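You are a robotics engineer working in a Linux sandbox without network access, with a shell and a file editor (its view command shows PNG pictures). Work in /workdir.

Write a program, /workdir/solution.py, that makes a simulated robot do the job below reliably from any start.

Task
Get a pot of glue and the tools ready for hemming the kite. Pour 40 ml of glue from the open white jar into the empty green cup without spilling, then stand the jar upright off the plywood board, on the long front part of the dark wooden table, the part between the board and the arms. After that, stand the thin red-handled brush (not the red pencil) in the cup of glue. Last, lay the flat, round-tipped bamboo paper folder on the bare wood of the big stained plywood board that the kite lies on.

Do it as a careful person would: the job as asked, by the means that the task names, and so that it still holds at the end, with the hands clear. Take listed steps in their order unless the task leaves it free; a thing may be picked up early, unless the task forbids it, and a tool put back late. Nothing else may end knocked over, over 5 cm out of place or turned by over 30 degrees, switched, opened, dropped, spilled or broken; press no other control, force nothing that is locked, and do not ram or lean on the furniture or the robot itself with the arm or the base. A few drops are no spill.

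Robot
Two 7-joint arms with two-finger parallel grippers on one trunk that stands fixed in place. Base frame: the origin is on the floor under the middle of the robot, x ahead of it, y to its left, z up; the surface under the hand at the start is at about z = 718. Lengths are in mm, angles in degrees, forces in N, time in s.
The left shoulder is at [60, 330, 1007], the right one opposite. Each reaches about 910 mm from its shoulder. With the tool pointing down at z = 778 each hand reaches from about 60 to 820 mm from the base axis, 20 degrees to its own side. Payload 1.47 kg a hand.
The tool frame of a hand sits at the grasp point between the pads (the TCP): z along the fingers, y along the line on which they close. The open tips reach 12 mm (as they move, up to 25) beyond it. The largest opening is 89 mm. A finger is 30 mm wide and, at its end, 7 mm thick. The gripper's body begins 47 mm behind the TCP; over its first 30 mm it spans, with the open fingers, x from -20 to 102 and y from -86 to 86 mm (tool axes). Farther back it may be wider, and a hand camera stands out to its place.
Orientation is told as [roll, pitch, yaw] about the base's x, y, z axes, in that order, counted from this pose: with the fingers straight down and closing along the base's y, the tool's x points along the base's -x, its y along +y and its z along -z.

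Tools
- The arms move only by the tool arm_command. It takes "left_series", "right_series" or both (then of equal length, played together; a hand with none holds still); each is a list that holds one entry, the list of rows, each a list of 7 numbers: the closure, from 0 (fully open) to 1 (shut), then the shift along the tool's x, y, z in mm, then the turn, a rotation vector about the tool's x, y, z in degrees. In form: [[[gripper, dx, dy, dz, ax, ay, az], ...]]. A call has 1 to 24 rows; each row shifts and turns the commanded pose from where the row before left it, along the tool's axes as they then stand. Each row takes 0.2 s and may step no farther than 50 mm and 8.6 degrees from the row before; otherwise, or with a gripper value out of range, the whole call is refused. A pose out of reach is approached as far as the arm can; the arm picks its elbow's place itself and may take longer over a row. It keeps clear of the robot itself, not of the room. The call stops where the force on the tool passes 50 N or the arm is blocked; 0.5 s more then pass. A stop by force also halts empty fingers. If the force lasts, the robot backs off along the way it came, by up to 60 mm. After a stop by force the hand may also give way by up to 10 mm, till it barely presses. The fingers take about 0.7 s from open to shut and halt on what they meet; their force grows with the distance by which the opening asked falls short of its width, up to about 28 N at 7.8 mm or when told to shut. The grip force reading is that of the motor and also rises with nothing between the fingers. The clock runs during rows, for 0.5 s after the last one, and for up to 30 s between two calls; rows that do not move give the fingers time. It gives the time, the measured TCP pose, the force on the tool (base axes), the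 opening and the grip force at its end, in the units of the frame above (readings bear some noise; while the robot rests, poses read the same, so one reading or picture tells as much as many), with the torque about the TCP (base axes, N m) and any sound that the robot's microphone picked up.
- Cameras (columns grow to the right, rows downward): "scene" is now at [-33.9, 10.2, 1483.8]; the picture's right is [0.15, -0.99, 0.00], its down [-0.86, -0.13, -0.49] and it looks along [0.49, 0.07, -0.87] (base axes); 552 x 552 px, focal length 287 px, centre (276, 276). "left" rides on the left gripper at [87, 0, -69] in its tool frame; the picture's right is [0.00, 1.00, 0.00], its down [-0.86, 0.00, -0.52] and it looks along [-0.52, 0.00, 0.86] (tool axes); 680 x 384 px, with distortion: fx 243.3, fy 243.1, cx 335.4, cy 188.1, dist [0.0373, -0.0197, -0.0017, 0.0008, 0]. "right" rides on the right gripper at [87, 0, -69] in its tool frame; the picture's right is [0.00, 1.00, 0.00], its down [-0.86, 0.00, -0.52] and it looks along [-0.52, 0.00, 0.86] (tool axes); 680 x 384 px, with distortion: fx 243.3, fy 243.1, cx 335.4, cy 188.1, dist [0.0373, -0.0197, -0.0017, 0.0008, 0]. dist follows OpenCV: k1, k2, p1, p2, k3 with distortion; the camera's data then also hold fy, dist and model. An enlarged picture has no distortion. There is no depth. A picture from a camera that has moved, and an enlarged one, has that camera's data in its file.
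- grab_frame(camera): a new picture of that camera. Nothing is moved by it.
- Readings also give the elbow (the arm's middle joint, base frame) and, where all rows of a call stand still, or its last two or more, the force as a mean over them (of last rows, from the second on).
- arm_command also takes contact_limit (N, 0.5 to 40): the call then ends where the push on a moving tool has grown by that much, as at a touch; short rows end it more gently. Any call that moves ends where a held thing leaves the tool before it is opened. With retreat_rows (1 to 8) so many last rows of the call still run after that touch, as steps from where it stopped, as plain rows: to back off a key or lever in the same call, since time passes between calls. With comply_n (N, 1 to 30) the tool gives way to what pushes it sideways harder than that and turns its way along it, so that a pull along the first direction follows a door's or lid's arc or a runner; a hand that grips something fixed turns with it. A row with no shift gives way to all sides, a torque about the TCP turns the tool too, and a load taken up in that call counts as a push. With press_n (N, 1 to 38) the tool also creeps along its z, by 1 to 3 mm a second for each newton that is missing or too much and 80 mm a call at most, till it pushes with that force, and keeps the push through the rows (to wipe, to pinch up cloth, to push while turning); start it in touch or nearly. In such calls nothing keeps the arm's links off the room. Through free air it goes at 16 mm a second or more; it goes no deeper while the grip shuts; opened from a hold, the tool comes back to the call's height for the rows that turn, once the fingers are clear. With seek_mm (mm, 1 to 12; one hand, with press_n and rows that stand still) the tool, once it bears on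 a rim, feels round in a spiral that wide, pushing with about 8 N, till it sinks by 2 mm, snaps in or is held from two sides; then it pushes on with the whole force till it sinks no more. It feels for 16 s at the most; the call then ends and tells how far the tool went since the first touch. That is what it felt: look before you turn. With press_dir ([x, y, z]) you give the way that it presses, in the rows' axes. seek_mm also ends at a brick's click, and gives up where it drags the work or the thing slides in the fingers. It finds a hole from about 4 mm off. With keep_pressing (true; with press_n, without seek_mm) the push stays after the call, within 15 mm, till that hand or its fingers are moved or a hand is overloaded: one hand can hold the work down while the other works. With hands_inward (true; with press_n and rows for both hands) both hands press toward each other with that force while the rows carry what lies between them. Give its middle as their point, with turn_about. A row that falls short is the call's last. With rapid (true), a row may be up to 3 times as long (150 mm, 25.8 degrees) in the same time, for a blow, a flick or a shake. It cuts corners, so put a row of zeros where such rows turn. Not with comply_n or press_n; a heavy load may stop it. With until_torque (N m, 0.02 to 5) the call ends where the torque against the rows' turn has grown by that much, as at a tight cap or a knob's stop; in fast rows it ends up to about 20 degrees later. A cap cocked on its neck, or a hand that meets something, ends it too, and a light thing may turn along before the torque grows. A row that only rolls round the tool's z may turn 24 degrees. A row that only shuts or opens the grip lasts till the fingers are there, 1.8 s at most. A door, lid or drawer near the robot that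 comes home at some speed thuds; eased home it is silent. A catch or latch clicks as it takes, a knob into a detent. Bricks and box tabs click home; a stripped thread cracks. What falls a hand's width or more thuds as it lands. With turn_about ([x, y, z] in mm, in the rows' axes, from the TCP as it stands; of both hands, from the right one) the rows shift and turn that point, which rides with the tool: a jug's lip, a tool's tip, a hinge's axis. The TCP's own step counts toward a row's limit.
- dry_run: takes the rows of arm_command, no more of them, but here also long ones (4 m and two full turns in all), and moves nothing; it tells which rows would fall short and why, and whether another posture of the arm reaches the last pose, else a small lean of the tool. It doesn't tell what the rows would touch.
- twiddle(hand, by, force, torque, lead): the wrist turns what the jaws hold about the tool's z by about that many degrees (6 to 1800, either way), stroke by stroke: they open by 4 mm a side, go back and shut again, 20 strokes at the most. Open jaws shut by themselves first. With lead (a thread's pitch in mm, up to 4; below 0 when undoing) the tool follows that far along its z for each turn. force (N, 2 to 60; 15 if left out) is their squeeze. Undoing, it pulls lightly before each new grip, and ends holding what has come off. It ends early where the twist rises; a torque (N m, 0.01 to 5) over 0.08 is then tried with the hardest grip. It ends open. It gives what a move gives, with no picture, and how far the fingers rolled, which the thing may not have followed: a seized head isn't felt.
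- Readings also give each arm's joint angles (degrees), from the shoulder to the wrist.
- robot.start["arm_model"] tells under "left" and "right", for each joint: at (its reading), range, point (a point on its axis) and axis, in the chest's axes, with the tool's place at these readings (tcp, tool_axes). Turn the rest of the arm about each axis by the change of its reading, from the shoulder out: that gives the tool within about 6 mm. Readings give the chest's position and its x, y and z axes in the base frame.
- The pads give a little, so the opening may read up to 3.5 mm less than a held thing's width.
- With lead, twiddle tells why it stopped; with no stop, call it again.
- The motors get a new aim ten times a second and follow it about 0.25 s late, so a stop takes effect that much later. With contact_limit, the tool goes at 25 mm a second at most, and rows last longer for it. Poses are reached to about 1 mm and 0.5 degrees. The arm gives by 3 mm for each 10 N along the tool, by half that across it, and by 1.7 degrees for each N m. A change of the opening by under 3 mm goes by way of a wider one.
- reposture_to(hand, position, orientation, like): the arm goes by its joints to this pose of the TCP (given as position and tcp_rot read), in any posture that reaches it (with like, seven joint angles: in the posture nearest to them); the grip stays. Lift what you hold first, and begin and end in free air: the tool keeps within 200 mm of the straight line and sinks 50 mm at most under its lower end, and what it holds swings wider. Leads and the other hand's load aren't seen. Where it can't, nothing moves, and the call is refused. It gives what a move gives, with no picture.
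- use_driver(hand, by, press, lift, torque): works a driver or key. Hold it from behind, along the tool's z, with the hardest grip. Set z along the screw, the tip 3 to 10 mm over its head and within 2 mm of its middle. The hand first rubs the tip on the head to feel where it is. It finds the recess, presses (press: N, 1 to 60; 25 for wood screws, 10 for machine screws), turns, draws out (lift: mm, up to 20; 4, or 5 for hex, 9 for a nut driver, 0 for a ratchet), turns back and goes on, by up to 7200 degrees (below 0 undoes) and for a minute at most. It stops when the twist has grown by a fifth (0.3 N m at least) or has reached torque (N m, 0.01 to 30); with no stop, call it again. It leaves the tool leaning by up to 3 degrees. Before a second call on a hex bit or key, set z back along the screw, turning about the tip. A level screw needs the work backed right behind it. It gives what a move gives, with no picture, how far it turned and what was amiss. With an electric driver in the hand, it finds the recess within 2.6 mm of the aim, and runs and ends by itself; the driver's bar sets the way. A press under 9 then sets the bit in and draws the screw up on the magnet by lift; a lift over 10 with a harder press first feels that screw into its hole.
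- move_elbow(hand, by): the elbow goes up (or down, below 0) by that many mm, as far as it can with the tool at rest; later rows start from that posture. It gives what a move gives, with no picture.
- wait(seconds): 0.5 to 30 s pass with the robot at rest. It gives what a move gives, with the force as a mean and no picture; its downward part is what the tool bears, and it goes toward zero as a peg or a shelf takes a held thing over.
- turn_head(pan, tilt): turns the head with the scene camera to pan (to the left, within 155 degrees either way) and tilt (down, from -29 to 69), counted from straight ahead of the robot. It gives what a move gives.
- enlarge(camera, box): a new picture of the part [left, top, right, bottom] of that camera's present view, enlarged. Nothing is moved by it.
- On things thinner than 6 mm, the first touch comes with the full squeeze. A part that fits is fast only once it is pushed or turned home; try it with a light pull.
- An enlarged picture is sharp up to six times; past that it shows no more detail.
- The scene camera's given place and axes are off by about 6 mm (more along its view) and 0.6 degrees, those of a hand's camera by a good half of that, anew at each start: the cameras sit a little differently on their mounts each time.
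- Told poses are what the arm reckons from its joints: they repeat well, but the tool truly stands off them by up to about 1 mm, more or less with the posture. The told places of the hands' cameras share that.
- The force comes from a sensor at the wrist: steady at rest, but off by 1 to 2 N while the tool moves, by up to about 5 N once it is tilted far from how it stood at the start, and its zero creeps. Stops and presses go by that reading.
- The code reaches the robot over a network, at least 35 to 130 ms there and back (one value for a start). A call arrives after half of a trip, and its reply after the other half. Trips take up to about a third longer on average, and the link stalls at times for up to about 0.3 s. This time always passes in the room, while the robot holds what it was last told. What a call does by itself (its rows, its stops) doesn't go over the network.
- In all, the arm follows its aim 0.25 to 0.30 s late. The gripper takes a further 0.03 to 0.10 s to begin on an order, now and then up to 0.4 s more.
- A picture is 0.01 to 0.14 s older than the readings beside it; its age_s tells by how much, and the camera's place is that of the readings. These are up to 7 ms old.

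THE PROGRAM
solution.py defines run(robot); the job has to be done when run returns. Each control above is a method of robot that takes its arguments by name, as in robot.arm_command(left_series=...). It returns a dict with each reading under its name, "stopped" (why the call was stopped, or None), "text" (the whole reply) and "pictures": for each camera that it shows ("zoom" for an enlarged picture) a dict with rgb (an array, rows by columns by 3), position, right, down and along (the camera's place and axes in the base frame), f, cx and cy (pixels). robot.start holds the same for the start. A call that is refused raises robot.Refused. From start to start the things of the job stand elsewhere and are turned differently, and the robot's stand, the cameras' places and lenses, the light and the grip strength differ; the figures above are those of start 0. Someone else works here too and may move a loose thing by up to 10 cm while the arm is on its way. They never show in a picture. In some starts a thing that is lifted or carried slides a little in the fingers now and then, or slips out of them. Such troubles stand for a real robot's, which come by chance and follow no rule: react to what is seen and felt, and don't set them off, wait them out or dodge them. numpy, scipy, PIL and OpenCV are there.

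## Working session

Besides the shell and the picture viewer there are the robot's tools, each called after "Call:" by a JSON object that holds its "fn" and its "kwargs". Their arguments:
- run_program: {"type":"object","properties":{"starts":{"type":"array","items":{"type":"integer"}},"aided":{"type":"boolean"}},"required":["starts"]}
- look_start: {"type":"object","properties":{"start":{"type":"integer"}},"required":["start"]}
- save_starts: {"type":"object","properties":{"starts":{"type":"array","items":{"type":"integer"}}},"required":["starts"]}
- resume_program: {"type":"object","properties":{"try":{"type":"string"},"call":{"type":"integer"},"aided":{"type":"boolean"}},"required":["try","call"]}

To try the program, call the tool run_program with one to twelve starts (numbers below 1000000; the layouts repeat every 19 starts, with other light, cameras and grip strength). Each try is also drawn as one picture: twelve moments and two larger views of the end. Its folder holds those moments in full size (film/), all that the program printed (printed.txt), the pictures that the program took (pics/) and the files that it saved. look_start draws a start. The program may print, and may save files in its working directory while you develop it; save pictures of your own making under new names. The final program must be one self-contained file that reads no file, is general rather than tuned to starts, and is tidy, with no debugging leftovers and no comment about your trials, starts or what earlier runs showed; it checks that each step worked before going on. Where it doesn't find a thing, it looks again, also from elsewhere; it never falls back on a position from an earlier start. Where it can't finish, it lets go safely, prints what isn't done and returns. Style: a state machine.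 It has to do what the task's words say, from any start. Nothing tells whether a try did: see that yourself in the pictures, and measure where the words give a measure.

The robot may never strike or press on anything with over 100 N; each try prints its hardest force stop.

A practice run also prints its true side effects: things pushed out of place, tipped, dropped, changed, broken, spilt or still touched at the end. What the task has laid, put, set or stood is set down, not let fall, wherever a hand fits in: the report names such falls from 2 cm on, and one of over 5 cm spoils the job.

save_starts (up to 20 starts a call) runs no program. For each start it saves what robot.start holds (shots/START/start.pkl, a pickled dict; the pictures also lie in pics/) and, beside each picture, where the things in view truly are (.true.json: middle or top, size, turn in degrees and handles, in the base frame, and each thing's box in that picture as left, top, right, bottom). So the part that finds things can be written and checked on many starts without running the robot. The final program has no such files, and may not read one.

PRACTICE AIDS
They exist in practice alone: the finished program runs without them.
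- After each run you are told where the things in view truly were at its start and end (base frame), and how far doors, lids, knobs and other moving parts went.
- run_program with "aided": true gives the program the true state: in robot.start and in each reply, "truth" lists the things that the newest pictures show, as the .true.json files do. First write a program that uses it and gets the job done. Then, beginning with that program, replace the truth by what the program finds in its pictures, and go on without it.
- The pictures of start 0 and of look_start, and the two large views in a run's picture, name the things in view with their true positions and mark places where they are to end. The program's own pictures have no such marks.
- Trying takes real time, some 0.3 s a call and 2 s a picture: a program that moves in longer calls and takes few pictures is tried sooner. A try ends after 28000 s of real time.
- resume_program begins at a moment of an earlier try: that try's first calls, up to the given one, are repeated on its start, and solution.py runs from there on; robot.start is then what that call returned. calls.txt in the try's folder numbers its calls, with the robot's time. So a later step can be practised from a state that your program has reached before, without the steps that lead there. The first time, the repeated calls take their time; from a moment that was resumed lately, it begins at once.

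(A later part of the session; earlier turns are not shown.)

View /tmp/map.png

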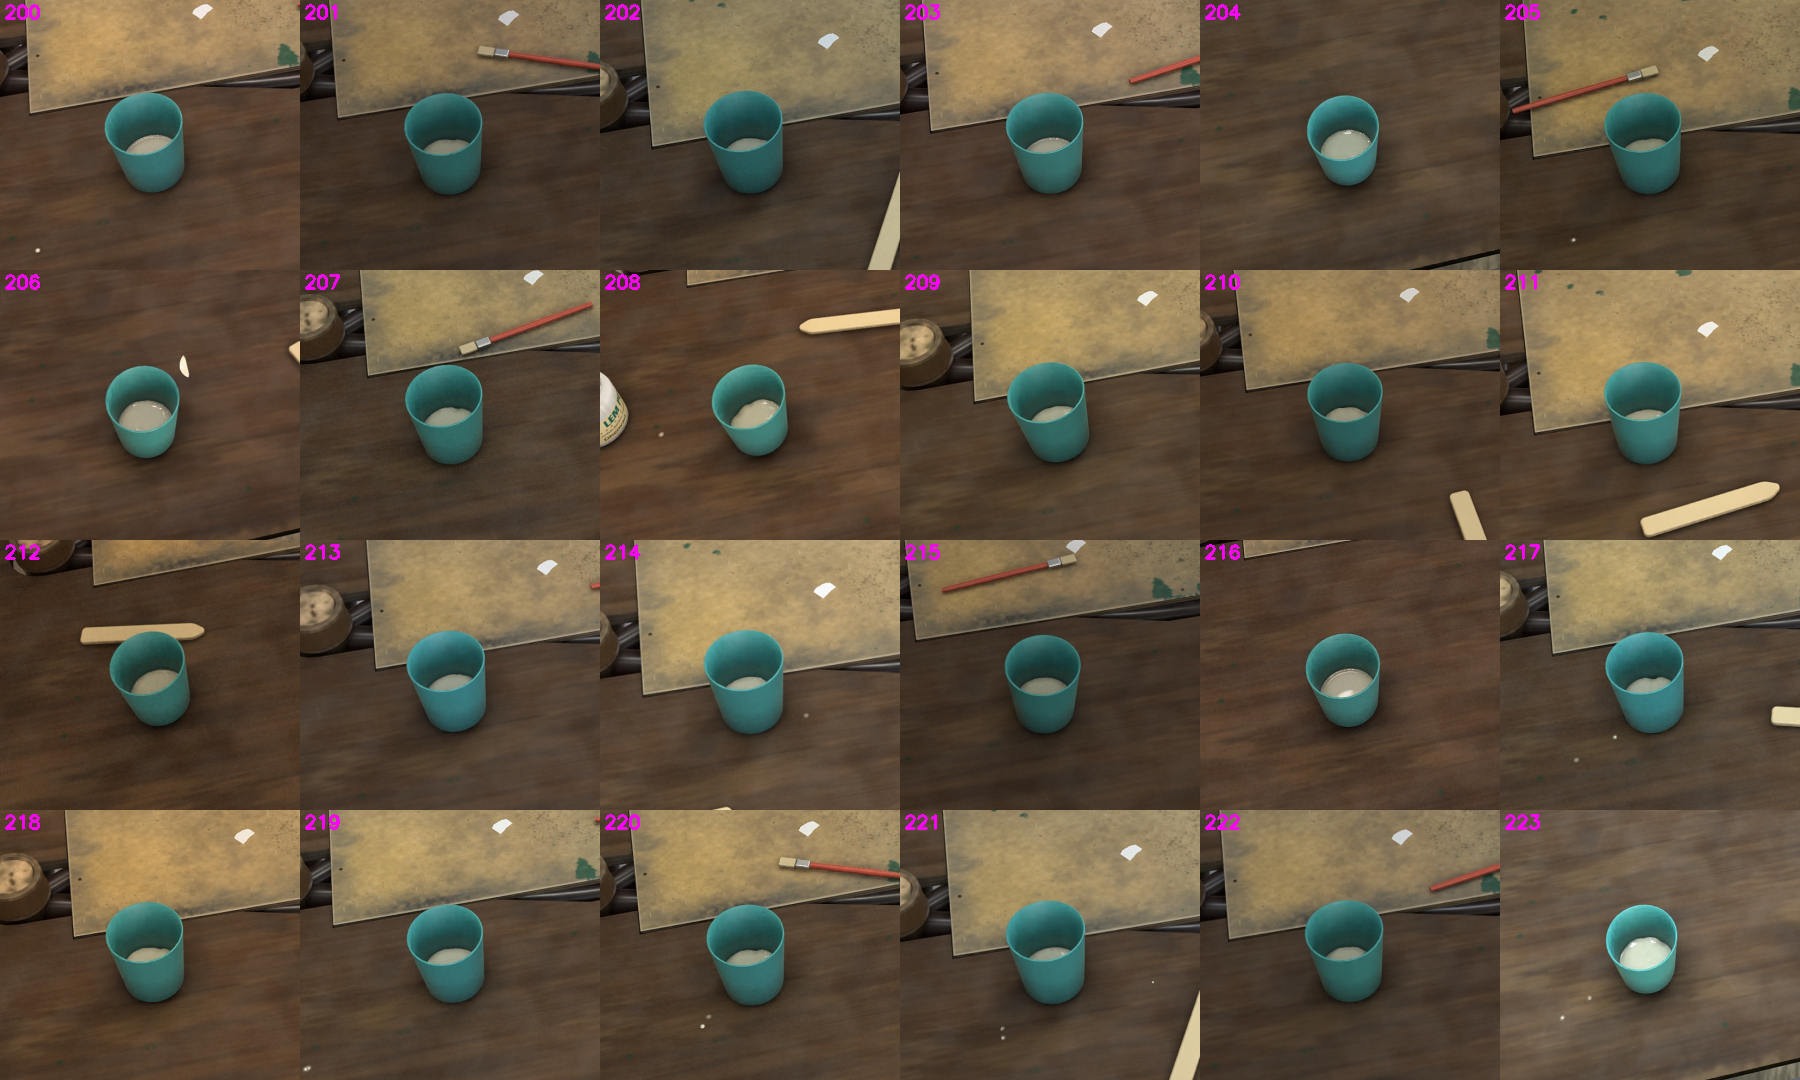

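```bash
cd /workdir; ls; ls dev dev/src; wc -l dev/src/*; cat dev/mk.sh; cat dev/src/z_exp7*
```

```text
dev
pics
runs
shots
solution.py
start0
dev:
base.py
c6.py
c7.py
c9.py
crop.py
cupfit.py
d1.py
data.py
drips.py
e1.py
e2.py
e3.py
e4a.py
e5.py
e6.py
ed.py
ev.py
ev2.py
ev3.py
j1.py
j2.py
j3.py
j4.py
j5.py
j6.py
j7.py
j8.py
j9.py
jar_samples.pkl
k2.py
kin.py
lv.py
meas.py
mk.sh
mont.py
p1.py
p2.py
p3.py
p4.py
p5.py
p6.py
pic.py
s1.py
s2.py
s3.py
s4.py
s5.py
s6.py
s7.py
s8.py
src
src_v1
src_v2
src_v3
src_v4
src_v5
t1.py
t2.py
t3.py
t4.py
t5.py
t6.py
t7.py
t8.py
tidy.py
u1.py
u2.py
u3.py
w1.py
w2.py
w3.py

dev/src:
a_head.py
b_see.py
c_arm.py
d_plan.py
e_job.py
z_aided0.py
z_exp1.py
z_exp2.py
z_exp3.py
z_exp4.py
z_exp5.py
z_exp6.py
z_exp7.py
z_fault.py
z_log.py
  200 dev/src/a_head.py
  422 dev/src/b_see.py
  298 dev/src/c_arm.py
  198 dev/src/d_plan.py
  563 dev/src/e_job.py
   70 dev/src/z_aided0.py
   40 dev/src/z_exp1.py
   67 dev/src/z_exp2.py
   30 dev/src/z_exp3.py
   54 dev/src/z_exp4.py
   30 dev/src/z_exp5.py
   34 dev/src/z_exp6.py
   42 dev/src/z_exp7.py
   57 dev/src/z_fault.py
   77 dev/src/z_log.py
 2182 total
#!/bin/bash
cd /workdir/dev/src; F="a_head.py b_see.py c_arm.py d_plan.py e_job.py"; for x in "$@"; do F="$F $x.py"; done
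python3 - $F <<'PY'
import sys
parts=[open(f).read().strip('\n') for f in sys.argv[1:]]
open('/workdir/solution.py','w').write('\n\n\n'.join(parts)+'\n')
PY
python3 -m py_compile /workdir/solution.py && wc -l /workdir/solution.py; rm -rf /workdir/__pycache__
_tilt = Job.tilt_jar
def tilt_jar(self, *tilts, **k):
    cup = self.things["cup"]
    if self.state in (State.POUR, State.CHECK_LEVEL):
        self.things["cup"] = Thing(cup.at - 100 * level(self.heading))
    try:
        _tilt(self, *tilts, **k)
    finally:
        self.things["cup"] = cup
Job.tilt_jar = tilt_jar
_read = Job.read_level
def read_level(self):
    try:
        _read(self)
    except Setback:
        pass
    self.glue = 40.0 if self.state is State.CHECK_LEVEL else 0.0
    if self.state is State.POUR and len(self.tilts) == CASE.get("left"):
        print("R cut at", round(self.deepest_tilt, 1))
        CASE.clear()
        raise Setback("cut")
    return True
Job.read_level = read_level
_check = Job.check_level
def check_level(self):
    _check(self)
    self.right_jar()
    return State.DONE
Job.check_level = check_level
_run = run
def run(robot):
    global CASE
    CASE = {}
    _run(robot)

_watch = Job.watch_jar
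def watch_jar(self):
    if self.state is State.POUR:
        self.see_jar()
    else:
        _watch(self)
Job.watch_jar = watch_jar
```

```bash
cd /workdir; cat dev/src/e_job*
```

```text
# ---------------------------------------------------------------- the job

class State(Enum):
    SURVEY = auto()
    TAKE_JAR = auto()
    BRING_JAR = auto()
    POUR = auto()
    CHECK_LEVEL = auto()
    SET_JAR_DOWN = auto()
    TAKE_BRUSH = auto()
    MOVE_BRUSH = auto()
    BRING_BRUSH = auto()
    STAND_BRUSH = auto()
    TAKE_FOLDER = auto()
    LAY_FOLDER = auto()
    RECOVER = auto()
    PUT_BACK = auto()
    GIVE_UP = auto()
    DONE = auto()


Step = namedtuple("Step", "words take carry release")
STEPS = {
    "glue": Step("pour the glue into the cup", State.TAKE_JAR, State.BRING_JAR, State.SET_JAR_DOWN),
    "jar": Step("stand the jar on the table", State.TAKE_JAR, State.SET_JAR_DOWN, State.SET_JAR_DOWN),
    "brush": Step("stand the brush in the cup", State.TAKE_BRUSH, State.BRING_BRUSH, State.PUT_BACK),
    "folder": Step("lay the folder on the board", State.TAKE_FOLDER, State.LAY_FOLDER, State.PUT_BACK),
}

Grip = namedtuple("Grip", "opening width slack")
GRIPS = {
    "jar": Grip(Arm.FULL_OPENING, 62, 12),
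    "brush": Grip(38, BRUSH_WIDTH, 4.5),
    "folder": Grip(50, FOLDER_WIDTH, 6),
}


class Job:
    """The state machine: each state is a method that returns the next state."""

    TRIES, TRIES_PER_HOLD = 16, 4

    def __init__(self, robot):
        self.link = Link(robot)
        self.head = Head(self.link)
        self.arms = [Arm(self.link, "right"), Arm(self.link, "left")]
        self.state = State.SURVEY
        self.done = dict.fromkeys(STEPS, False)
        self.tries, self.blocks = Counter(), Counter()
        self.things, self.surfaces = {}, None
        self.held = self.hold = self.grasp = self.grasp_posture = self.lens_error = None
        self.recoveries = 0
        self.heading, self.lean = 0.0, level(0)
        self.glue, self.deepest_tilt, self.dose_tilt = 0.0, 0.0, DOSE_TILT
        self.tilts, self.pour_ends = self.pouring_tilts(), 0.0

    @property
    def step(self):
        return next((name for name in STEPS if not self.done[name]), None)

    def perform(self, state):
        return getattr(self, state.name.lower())()

    def run(self):
        while self.state is not State.DONE:
            if self.tries[self.step] > self.TRIES:
                self.state = State.GIVE_UP
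            try:
                self.state = self.perform(self.state)
            except Setback as setback:
                print(f"{self.state.name}: {setback}")
                self.tries[self.step] += setback.tries
                has_slipped = self.held is not None and not self.is_holding(self.held)
                self.blocks[self.state] += isinstance(setback, Blocked) and not has_slipped
                self.state = STEPS[self.step].release if isinstance(setback, BadHold) else State.RECOVER

    # ---- looking

    def glimpse(self, name, overview):
        """Find a thing in the overview and then in a closer picture from the head; or None."""
        rough = FINDERS[name](overview, WORK_AREA)
        if rough is None:
            return None
        area = square_around(rough.at, 130)
        return FINDERS[name](self.head.look(corners(area, 100)), area)

    def other_views(self):
        """Pictures of the work area part by part: from the head, then from a free hand above it."""
        for area in quarters(WORK_AREA):
            yield self.head.look(corners(area, 100)), area
        for area, arm in product(quarters(WORK_AREA), self.arms):
            middle = area.mean(0)
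            pose = arm.viewing_pose(middle, arm.bearing(middle), 70, 400)
            if not (self.held and arm is self.arm) and arm.posture(pose) is not None:
                arm.swing_to(pose, arm.posture(pose))
                picture = arm.look(corners(area, 100))
                arm.park()
                yield picture, area

    def locate(self, name, overview):
        findings = (FINDERS[name](picture, area) for picture, area in self.other_views())
        thing = self.glimpse(name, overview) or next(filter(None, findings), None)
        if thing is None:
            raise Lost(f"the {name} was not found")
        self.things[name] = thing
        return thing

    def confirm(self, name, reach, others=()):
        """Find a thing again with the hand's camera, and the others too where they show."""
        area = square_around(self.things[name].at, reach + 100)
        picture = self.arm.look(corners(area, 100))
        seen = FINDERS[name](picture, area)
        if seen is None:
            raise Blocked(f"the {name} does not show where it was")
        if apart(seen.at, self.things[name].at) > reach:
            raise Setback(f"the {name} has moved")
        self.things[name] = seen
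        for other in others:
            near = FINDERS[other](picture, square_around(self.things[other].at, 35))
            self.things[other] = near or self.things[other]
        return seen

    def align_head(self, cup):
        """Correct the head camera's place by the cup, which the hand has just seen from close by."""
        area = square_around(cup.at, 70)
        seen = find_cup(self.head.look(corners(area, 100)), area)
        if seen and apart(seen.at, cup.at) < 40:
            self.head.correction += cup.at - seen.at

    def survey(self):
        """Look over the table with the arms out of the way, check what is done and choose what comes next."""
        for arm in self.arms:
            arm.park()
        self.head.aim(WORK_AREA.mean(0))
        overview = self.head.look(corners(WORK_AREA, 100))
        self.surfaces = Surfaces(overview)
        cup, jar = self.locate("cup", overview), self.locate("jar", overview)
        self.done["jar"] = self.done["jar"] and self.surfaces.is_on_table(jar)
        if self.done["glue"]:
            self.done["brush"] = is_brush_in_cup(self.head.look(corners(square_around(cup.at, 60), 150)), cup)
        if self.step == "brush":
            self.locate("brush", overview)
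        if self.step in ("folder", None):
            folder = self.locate("folder", overview)
            self.done["folder"] = self.done["folder"] and self.surfaces.is_on_board(folder)
        else:
            self.things["folder"] = self.glimpse("folder", overview)
        if self.step is None:
            print(f"All done; the level of the glue in the cup reads {self.glue:.0f} ml.")
            return State.DONE
        self.tries[self.step] += 1
        return STEPS[self.step].take

    # ---- choosing a way

    def columns(self, with_jar=True):
        """What stands up from the table, as upright columns; the cup comes first."""
        cup, jar = self.things["cup"].at, self.things["jar"].at
        columns = [(*cup[:2], CUP_RIM, TABLE_Z + CUP_HEIGHT)] + self.surfaces.columns()
        if with_jar:
            columns.append((*jar[:2], JAR_RADIUS, BOARD_Z + JAR_HEIGHT))
        if self.done["brush"]:
            columns += [(*(cup + out * self.lean)[:2], 0.3 * out, TABLE_Z + 50 + 1.25 * out) for out in (40, 60, 80)]
        return columns

    def pick(self, routes, from_here):
        """The best route, or a later one if moves of this state were blocked before; or None."""
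        usable = (found for found in routes if found and (not from_here or found.arm.can_follow(found.poses)))
        best = list(islice(usable, 1 + self.blocks[self.state]))
        return best[self.blocks[self.state] % len(best)] if best else None

    def choose(self, routes, from_here=True):
        found = self.pick(routes, from_here)
        if found is None:
            raise NoWay("no way was found")
        return found

    # ---- taking and holding

    def is_holding(self, name):
        return self.arm.closure == 1 and abs(self.arm.opening - GRIPS[name].width) < GRIPS[name].slack

    def check_hold(self):
        if not self.is_holding(self.held):
            raise Setback(f"the {self.held} has left the fingers")

    def grip(self, name):
        self.arm.set_opening(0)
        if not self.is_holding(name):
            raise Setback(f"the fingers did not close on the {name}")
        self.grasp, self.grasp_posture, self.recoveries = self.arm.pose, self.arm.joints, 0

    def lift(self, name):
        self.held = name
        self.arm.move(shifted(self.grasp, 15 * UP), step=5)
        self.check_hold()
        self.arm.move(shifted(self.grasp, CARRY_HEIGHT * UP), step=15)
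        self.check_hold()

    def let_go(self):
        self.arm.set_opening(GRIPS[self.held].opening)
        self.held = None

    def plan_from_above(self, name, approaches, onward):
        """Bring an open hand over the thing and plan the grasp from what that hand sees."""
        def routes(arms, postures):
            return take_routes(arms, postures, approaches, GRIPS[name].opening, self.columns(name != "jar"), onward)

        for _ in range(2):
            found = self.choose(routes(self.arms, [None, None]), from_here=False)
            if found.arm is not self.arm:
                self.arm.park()
            self.arm = found.arm
            self.arm.swing_to(found.poses[0], found.first_posture)
            self.arm.set_opening(GRIPS[name].opening)
            self.confirm(name, 120, [other for other in ("cup", "jar") if other != name])
            found = self.pick(routes([self.arm], [self.arm.joints]), from_here=True)
            if found:
                return found.poses
        raise Blocked(f"the {name} cannot be reached")

    def close_in(self, name, approaches, onward):
        """Come near the thing in stages, making sure at each that it is still there; give the grasp."""
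        lookout, *stages, grasp = self.plan_from_above(name, approaches, onward)
        planned = seen = self.things[name]
        self.arm.move(lookout, shifted(stages[0], 30 * UP))
        for stage in stages:
            self.arm.move(shifted(stage, seen.at - planned.at), step=15, contact_limit=4)
            seen = self.confirm(name, 14)
            agreement = 1.0 if name == "jar" else seen.along @ planned.along
            if (abs(agreement) if name == "folder" else agreement) < 0.97:
                raise Setback(f"the {name} has turned")
        return shifted(grasp, seen.at - planned.at)

    def pick_up_flat(self, name, approaches, onward):
        """Feel for the surface beside a flat thing, pinch it and lift it a little."""
        opening, width, _ = GRIPS[name]
        grasp = self.close_in(name, lambda arm: approaches(arm, self.things[name], opening), onward)
        self.arm.move(shifted(grasp, 15 * UP), step=15)
        self.arm.touch_down(grasp.p[2], 7)
        self.arm.move(shifted(self.arm.pose, (finger_reach(width) - finger_reach(opening) + 1.2) * UP))
        self.grip(name)
        self.lift(name)

    def take_to_board(self, name):
        """Pick up a flat thing so that it can be laid on the board."""
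        self.pick_up_flat(name, middle_approaches, lambda arm, posture, lifted: board_routes(
            arm, posture, lifted, middle_hold(lifted, self.things[name]), self.surfaces, self.columns()))
        self.hold = middle_hold(self.arm.pose, self.things[name])

    def lay_on_board(self):
        arm = self.arm
        routes = board_routes(arm, arm.joints, arm.pose, self.hold, self.surfaces, self.columns())
        *way, down, _ = self.choose(routes).poses
        arm.move(*way, shifted(down, 14 * UP), step=25, turn=7)
        self.check_hold()
        arm.touch_down(down.p[2], 8)
        self.check_hold()
        arm.move(shifted(arm.pose, 0.7 * UP))
        self.let_go()
        arm.rise(back=30)

    # ---- the glue

    def see_jar(self):
        """How the jar sits in the fingers, allowing for the camera's error; or None."""
        pose = self.arm.pose
        picture = self.arm.look(in_room(pose, list(product((25, 65), (-42, 42), (-55, 25)))))
        return find_held_jar(picture, Pose(in_room(pose, self.lens_error), pose.R))

    def follow_jar(self):
        """Make sure that the jar is held and follow it if it has slid or turned; tell whether its mouth showed."""
        self.check_hold()
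        hold = self.see_jar()
        if hold and np.linalg.norm(hold.point - self.hold.point) > 7.5:
            # The picture tells a small turn poorly from a slide, so only a part of it is believed.
            self.hold = Hold(hold.point, hold.dip - np.clip(0.6 * (hold.dip - JAR_GRIP_DIP), -4, 4))
        return hold is not None

    def watch_jar(self):
        """Make sure that the jar is held well enough to pour; until the glue runs, any slide is worth a new grasp."""
        allowed = 0 if self.deepest_tilt < FIRST_TILT + 3 and self.tries[self.step] < 5 else 12
        if not self.follow_jar() or np.linalg.norm(self.hold.point - JAR_HOLD.point) > allowed:
            raise BadHold("the jar has slid in the fingers")

    def pour_routes(self, arm, posture, start):
        return pour_routes(arm, posture, start, self.hold, self.things["cup"], self.columns(with_jar=False))

    def take_jar(self):
        self.hold, self.lens_error = JAR_HOLD, np.zeros(3)
        grasp = self.close_in("jar", lambda arm: jar_approaches(arm, self.things["jar"]), self.pour_routes)
        self.arm.move(grasp, step=10, contact_limit=4)
        self.grip("jar")
        seen = self.see_jar()
        if seen is None or np.linalg.norm(seen.point - JAR_HOLD.point) > 15:
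            raise Setback("the jar does not stand in the middle of the fingers")
        self.arm.lens_aside -= seen.point[1]
        self.lens_error = (seen.point - JAR_HOLD.point) * [1, 0, 1]
        self.lift("jar")
        return STEPS[self.step].carry

    def tilt_jar(self, *tilts, turn, higher=0.0):
        poses = [pour_pose(self.hold, self.things["cup"], self.heading, tilt, higher) for tilt in tilts]
        self.arm.move(*poses, step=20, turn=turn)

    def read_level(self):
        """Measure the glue in the cup, which must still stand under the jar; tell whether the level showed."""
        expected = self.things["cup"].at + CUP_HEIGHT * UP
        picture = self.arm.look(circle(expected, CUP_RIM + 10, around(12)))
        rim = find_rim(picture, expected)
        if rim is None or apart(rim, expected) > 13:
            raise Setback("the cup is not where it was")
        glue = glue_in_cup(picture, rim)
        if glue is not None:
            self.glue = glue
        return glue is not None

    def bring_jar(self):
        arm = self.arm
        self.watch_jar()
        poses = self.choose(self.pour_routes(arm, arm.joints, arm.pose)).poses
        self.heading = facing(poses[-1])
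        arm.move(*poses[:-len(POURING)], step=25, turn=7)
        self.watch_jar()
        self.confirm("cup", 120)
        self.tilt_jar(DRY_TILT, turn=5, higher=30)
        self.confirm("cup", 20)
        self.tilt_jar(DRY_TILT, turn=4)
        self.watch_jar()
        self.confirm("cup", 12)
        self.read_level()
        if not self.tilts or self.deepest_tilt > self.dose_tilt or self.glue > GLUE_ML + 1:
            return State.CHECK_LEVEL
        self.tilts = self.pouring_tilts()
        return State.POUR

    def pouring_tilts(self):
        """Steadily on to the tilt that gives the dose, and staying there till the flow dies down.

        Glue that has once stopped clings to the lip and runs again only at a deeper tilt than before.
        """
        nudge = min(self.deepest_tilt, self.dose_tilt) + 6
        onset = [nudge] if nudge > self.dose_tilt else np.linspace(FIRST_TILT, self.dose_tilt, 7)
        return [*onset, self.dose_tilt, self.dose_tilt]

    def jar_tilt(self):
        return dip_of(self.arm.pose) - self.hold.dip

    def pour(self):
        """Go on to the next tilt, or keep the last one till its time is up; watch the jar, the cup and the level."""
        tilt = self.tilts.pop(0)
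        if self.jar_tilt() < 70:
            self.pour_ends = self.link.time + SECONDS_TO_FLOW + SECONDS_PER_TILT * len(self.tilts)
            self.tilt_jar(70, *[on for on in (82, 90) if on < tilt - 5], tilt - 2.5, turn=3)
        self.deepest_tilt = max(self.deepest_tilt, tilt)
        self.tilt_jar(tilt, turn=1.05 if tilt > self.jar_tilt() else 4)
        self.watch_jar()
        believable = self.glue + MOST_ML_PER_LOOK
        if self.read_level() and min(self.glue, believable) > GLUE_ML + 1:
            return State.CHECK_LEVEL
        if not self.tilts and self.link.time < self.pour_ends:
            self.tilts = [tilt]
        return State.POUR if self.tilts else State.CHECK_LEVEL

    def check_level(self):
        """Stop the flow and measure the glue at rest; pour more if it is too little."""
        self.tilt_jar(*[back for back in (80, 70) if back < self.jar_tilt()], DRY_TILT, turn=4)
        self.link.wait(1.5)
        if not self.read_level():
            raise Setback("the level of the glue does not show")
        if self.glue > GLUE_ML - 5:
            self.done["glue"] = True
            return State.SET_JAR_DOWN
        if self.dose_tilt > LAST_TILT:
            print("The jar gives no more glue.")
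            return State.GIVE_UP
        if not self.tilts:
            self.dose_tilt += min(0.7 * (GLUE_ML - self.glue) / ML_PER_DEGREE, 5)
        self.tilts = self.pouring_tilts()
        return State.POUR

    def right_jar(self):
        """Bring the jar upright with its lip staying over the same spot, so that drips follow the rest."""
        pose, tilt = self.arm.pose, self.jar_tilt()
        lip = in_room(pose, lip_of(self.hold).point)
        higher = max(0.0, lip[2] - TABLE_Z - lip_height(tilt))
        spot = Thing(at_height(lip, TABLE_Z))
        if tilt > 25:
            self.arm.move(*[pour_pose(self.hold, spot, facing(pose), back, max(higher, 15 * (back < 60)))
                            for back in (80, 62, 50, 30, 0) if back < tilt - 2], step=25, turn=5)
            self.link.wait(1.5)

    def jar_down_routes(self):
        """To the table's front part once the glue is poured; till then rather back to where the jar stood.

        A jar that has turned too far in the fingers is set on the edge of its base.
        """
        arm, columns = self.arm, self.columns(with_jar=False)
        spots = self.surfaces.places_for_jar(self.things["cup"], self.things["folder"], arm.side)
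        onward = [(spot, sideways(arm, spot, angle)) for spot, angle in product(spots, (45, 30, 60, 15, 80))], 35
        back = [(self.things["jar"].at, facing(self.grasp))], 0
        for tilt, (places, room) in product((0, 12), (onward, back) if self.done["glue"] else (back, onward)):
            yield from jar_down_routes(arm, self.hold, places, columns, room, tilt)

    def set_jar_down(self):
        arm = self.arm
        self.right_jar()
        self.follow_jar()
        *way, down, _, _ = self.choose(self.jar_down_routes()).poses
        mouth, tilt = in_room(down, self.hold.point), dip_of(down) - self.hold.dip
        arm.move(*way, step=25, turn=6)
        is_known = self.follow_jar()
        down = held_pose(self.hold, mouth, facing(down), tilt)
        if is_known:
            arm.move(shifted(down, 18 * UP), step=12, turn=4)
        arm.touch_down(down.p[2], 12 if is_known else CARRY_HEIGHT)
        self.check_hold()
        self.let_go()
        self.done["jar"] = self.done["glue"]
        arm.rise(back=85)
        return State.SURVEY

    # ---- the brush

    def brush_routes(self, arm, posture, start, hold):
        cup, folder = self.things["cup"], self.things["folder"]
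        return brush_routes(arm, posture, start, hold, cup, folder, self.surfaces, self.columns())

    def watch_brush(self):
        """Make sure that the brush is held and measure how; give the picture."""
        self.check_hold()
        pose = self.arm.pose
        picture = self.arm.look(in_room(pose, list(product((75, -200), (-40, 40), [BRUSH_DEPTH]))))
        hold = find_held_brush(picture, pose)
        if hold is None:
            raise BadHold("the brush does not lie well in the fingers")
        self.hold = hold
        return picture

    def take_brush(self):
        try:
            self.pick_up_flat("brush", handle_approaches,
                              lambda arm, posture, lifted: self.brush_routes(arm, posture, lifted, brush_hold(lifted)))
        except NoWay:
            return State.MOVE_BRUSH
        return State.BRING_BRUSH

    def move_brush(self):
        """Lay a brush that cannot be taken by the end of its handle where it can."""
        self.take_to_board("brush")
        self.lay_on_board()
        return State.SURVEY

    def bring_brush(self):
        arm = self.arm
        self.watch_brush()
        poses = self.choose(self.brush_routes(arm, arm.joints, arm.pose, self.hold)).poses
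        self.heading = facing(poses[-1])
        arm.move(*poses[:-5], step=25, turn=7)
        self.check_hold()
        self.align_head(self.confirm("cup", 120))
        return State.STAND_BRUSH

    def stand_brush(self):
        arm = self.arm

        def poses(stages):
            return brush_poses(self.hold, self.things["cup"], self.heading, stages)

        self.watch_brush()
        arm.move(*poses(BRUSH_TO_RIM), step=25, turn=6)
        if not is_cup_under_brush(self.watch_brush(), arm.pose):
            raise Setback("the cup is not under the brush")
        self.lean = level(self.heading)
        way_in = poses(BRUSH_TO_RIM[-1:] + BRUSH_TO_FLOOR)
        try:
            arm.move(*way_in, step=8, contact_limit=4)
        except Blocked:
            has_met_floor = arm.is_at(way_in[-1], 15, 5)
            if not has_met_floor:
                raise
        self.check_hold()
        self.let_go()
        arm.rise(back=70)
        return State.SURVEY

    # ---- the folder

    def take_folder(self):
        self.take_to_board("folder")
        return State.LAY_FOLDER

    def lay_folder(self):
        self.lay_on_board()
        self.done["folder"] = True
        return State.SURVEY

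    # ---- when something goes wrong

    def withdraw(self):
        """Bring the hand, with what it still holds, up into free air."""
        arm = self.arm
        if self.held and not self.is_holding(self.held):
            self.held = None
        if self.held == "jar":
            self.right_jar()
        if not self.held and arm.closure == 1 and arm.opening > 1.5:
            arm.set_opening(min(Arm.FULL_OPENING, arm.opening + 30))
        arm.rise(back=50 if not self.held and arm.pose.p[2] < FREE_Z - 50 else 0)

    def step_aside(self):
        """Carry what is held toward the arm's own side, so that the head sees the cup."""
        arm, columns = self.arm, self.columns(with_jar=self.held != "jar")
        goals = (shifted(arm.pose, 200 * level(arm.side * angle)) for angle in (90, 130, 50, 170))
        found = self.pick((route(arm, [goal], columns, arm.joints) for goal in goals), from_here=True)
        if found and apart(arm.pose.p, self.things["cup"].at) < 200:
            arm.move(*found.poses, step=25)

    def recover(self):
        """Get clear; then start the step afresh, or go on with what is still held."""
        self.recoveries += 1
        self.withdraw()
        if not self.held:
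            return State.SURVEY
        if self.recoveries > self.TRIES_PER_HOLD:
            return STEPS[self.step].release
        if self.step in ("glue", "brush"):
            self.step_aside()
            self.locate("cup", self.head.look(corners(WORK_AREA, 100)))
        return STEPS[self.step].carry

    def put_back(self):
        """Lay the flat thing down where it was taken from and let go of it."""
        arm = self.arm
        if apart(arm.pose.p, self.grasp.p) > 10:
            self.withdraw()
            above = arm.above(self.grasp)
            routes = carry_routes(arm, arm.joints, arm.pose, [[above]], hand_spheres(arm.opening), self.columns())
            found = self.pick(routes, from_here=True)
            if found:
                arm.move(*found.poses, step=25, turn=6)
            else:
                arm.swing_to(above, self.grasp_posture)
        arm.move(shifted(self.grasp, 35 * UP), step=20)
        arm.touch_down(self.grasp.p[2], 12)
        arm.set_opening(arm.opening + 30)
        self.held = None
        return State.RECOVER

    def give_up(self):
        print("Not done: " + "; ".join(STEPS[name].words for name in STEPS if not self.done[name]))
        try:
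            if self.held and self.is_holding(self.held):
                self.perform(STEPS[self.step].release)
            self.withdraw()
        except Setback as setback:
            print(f"The hand could not be cleared: {setback}")
        return State.DONE


def run(robot):
    Job(robot).run()
```

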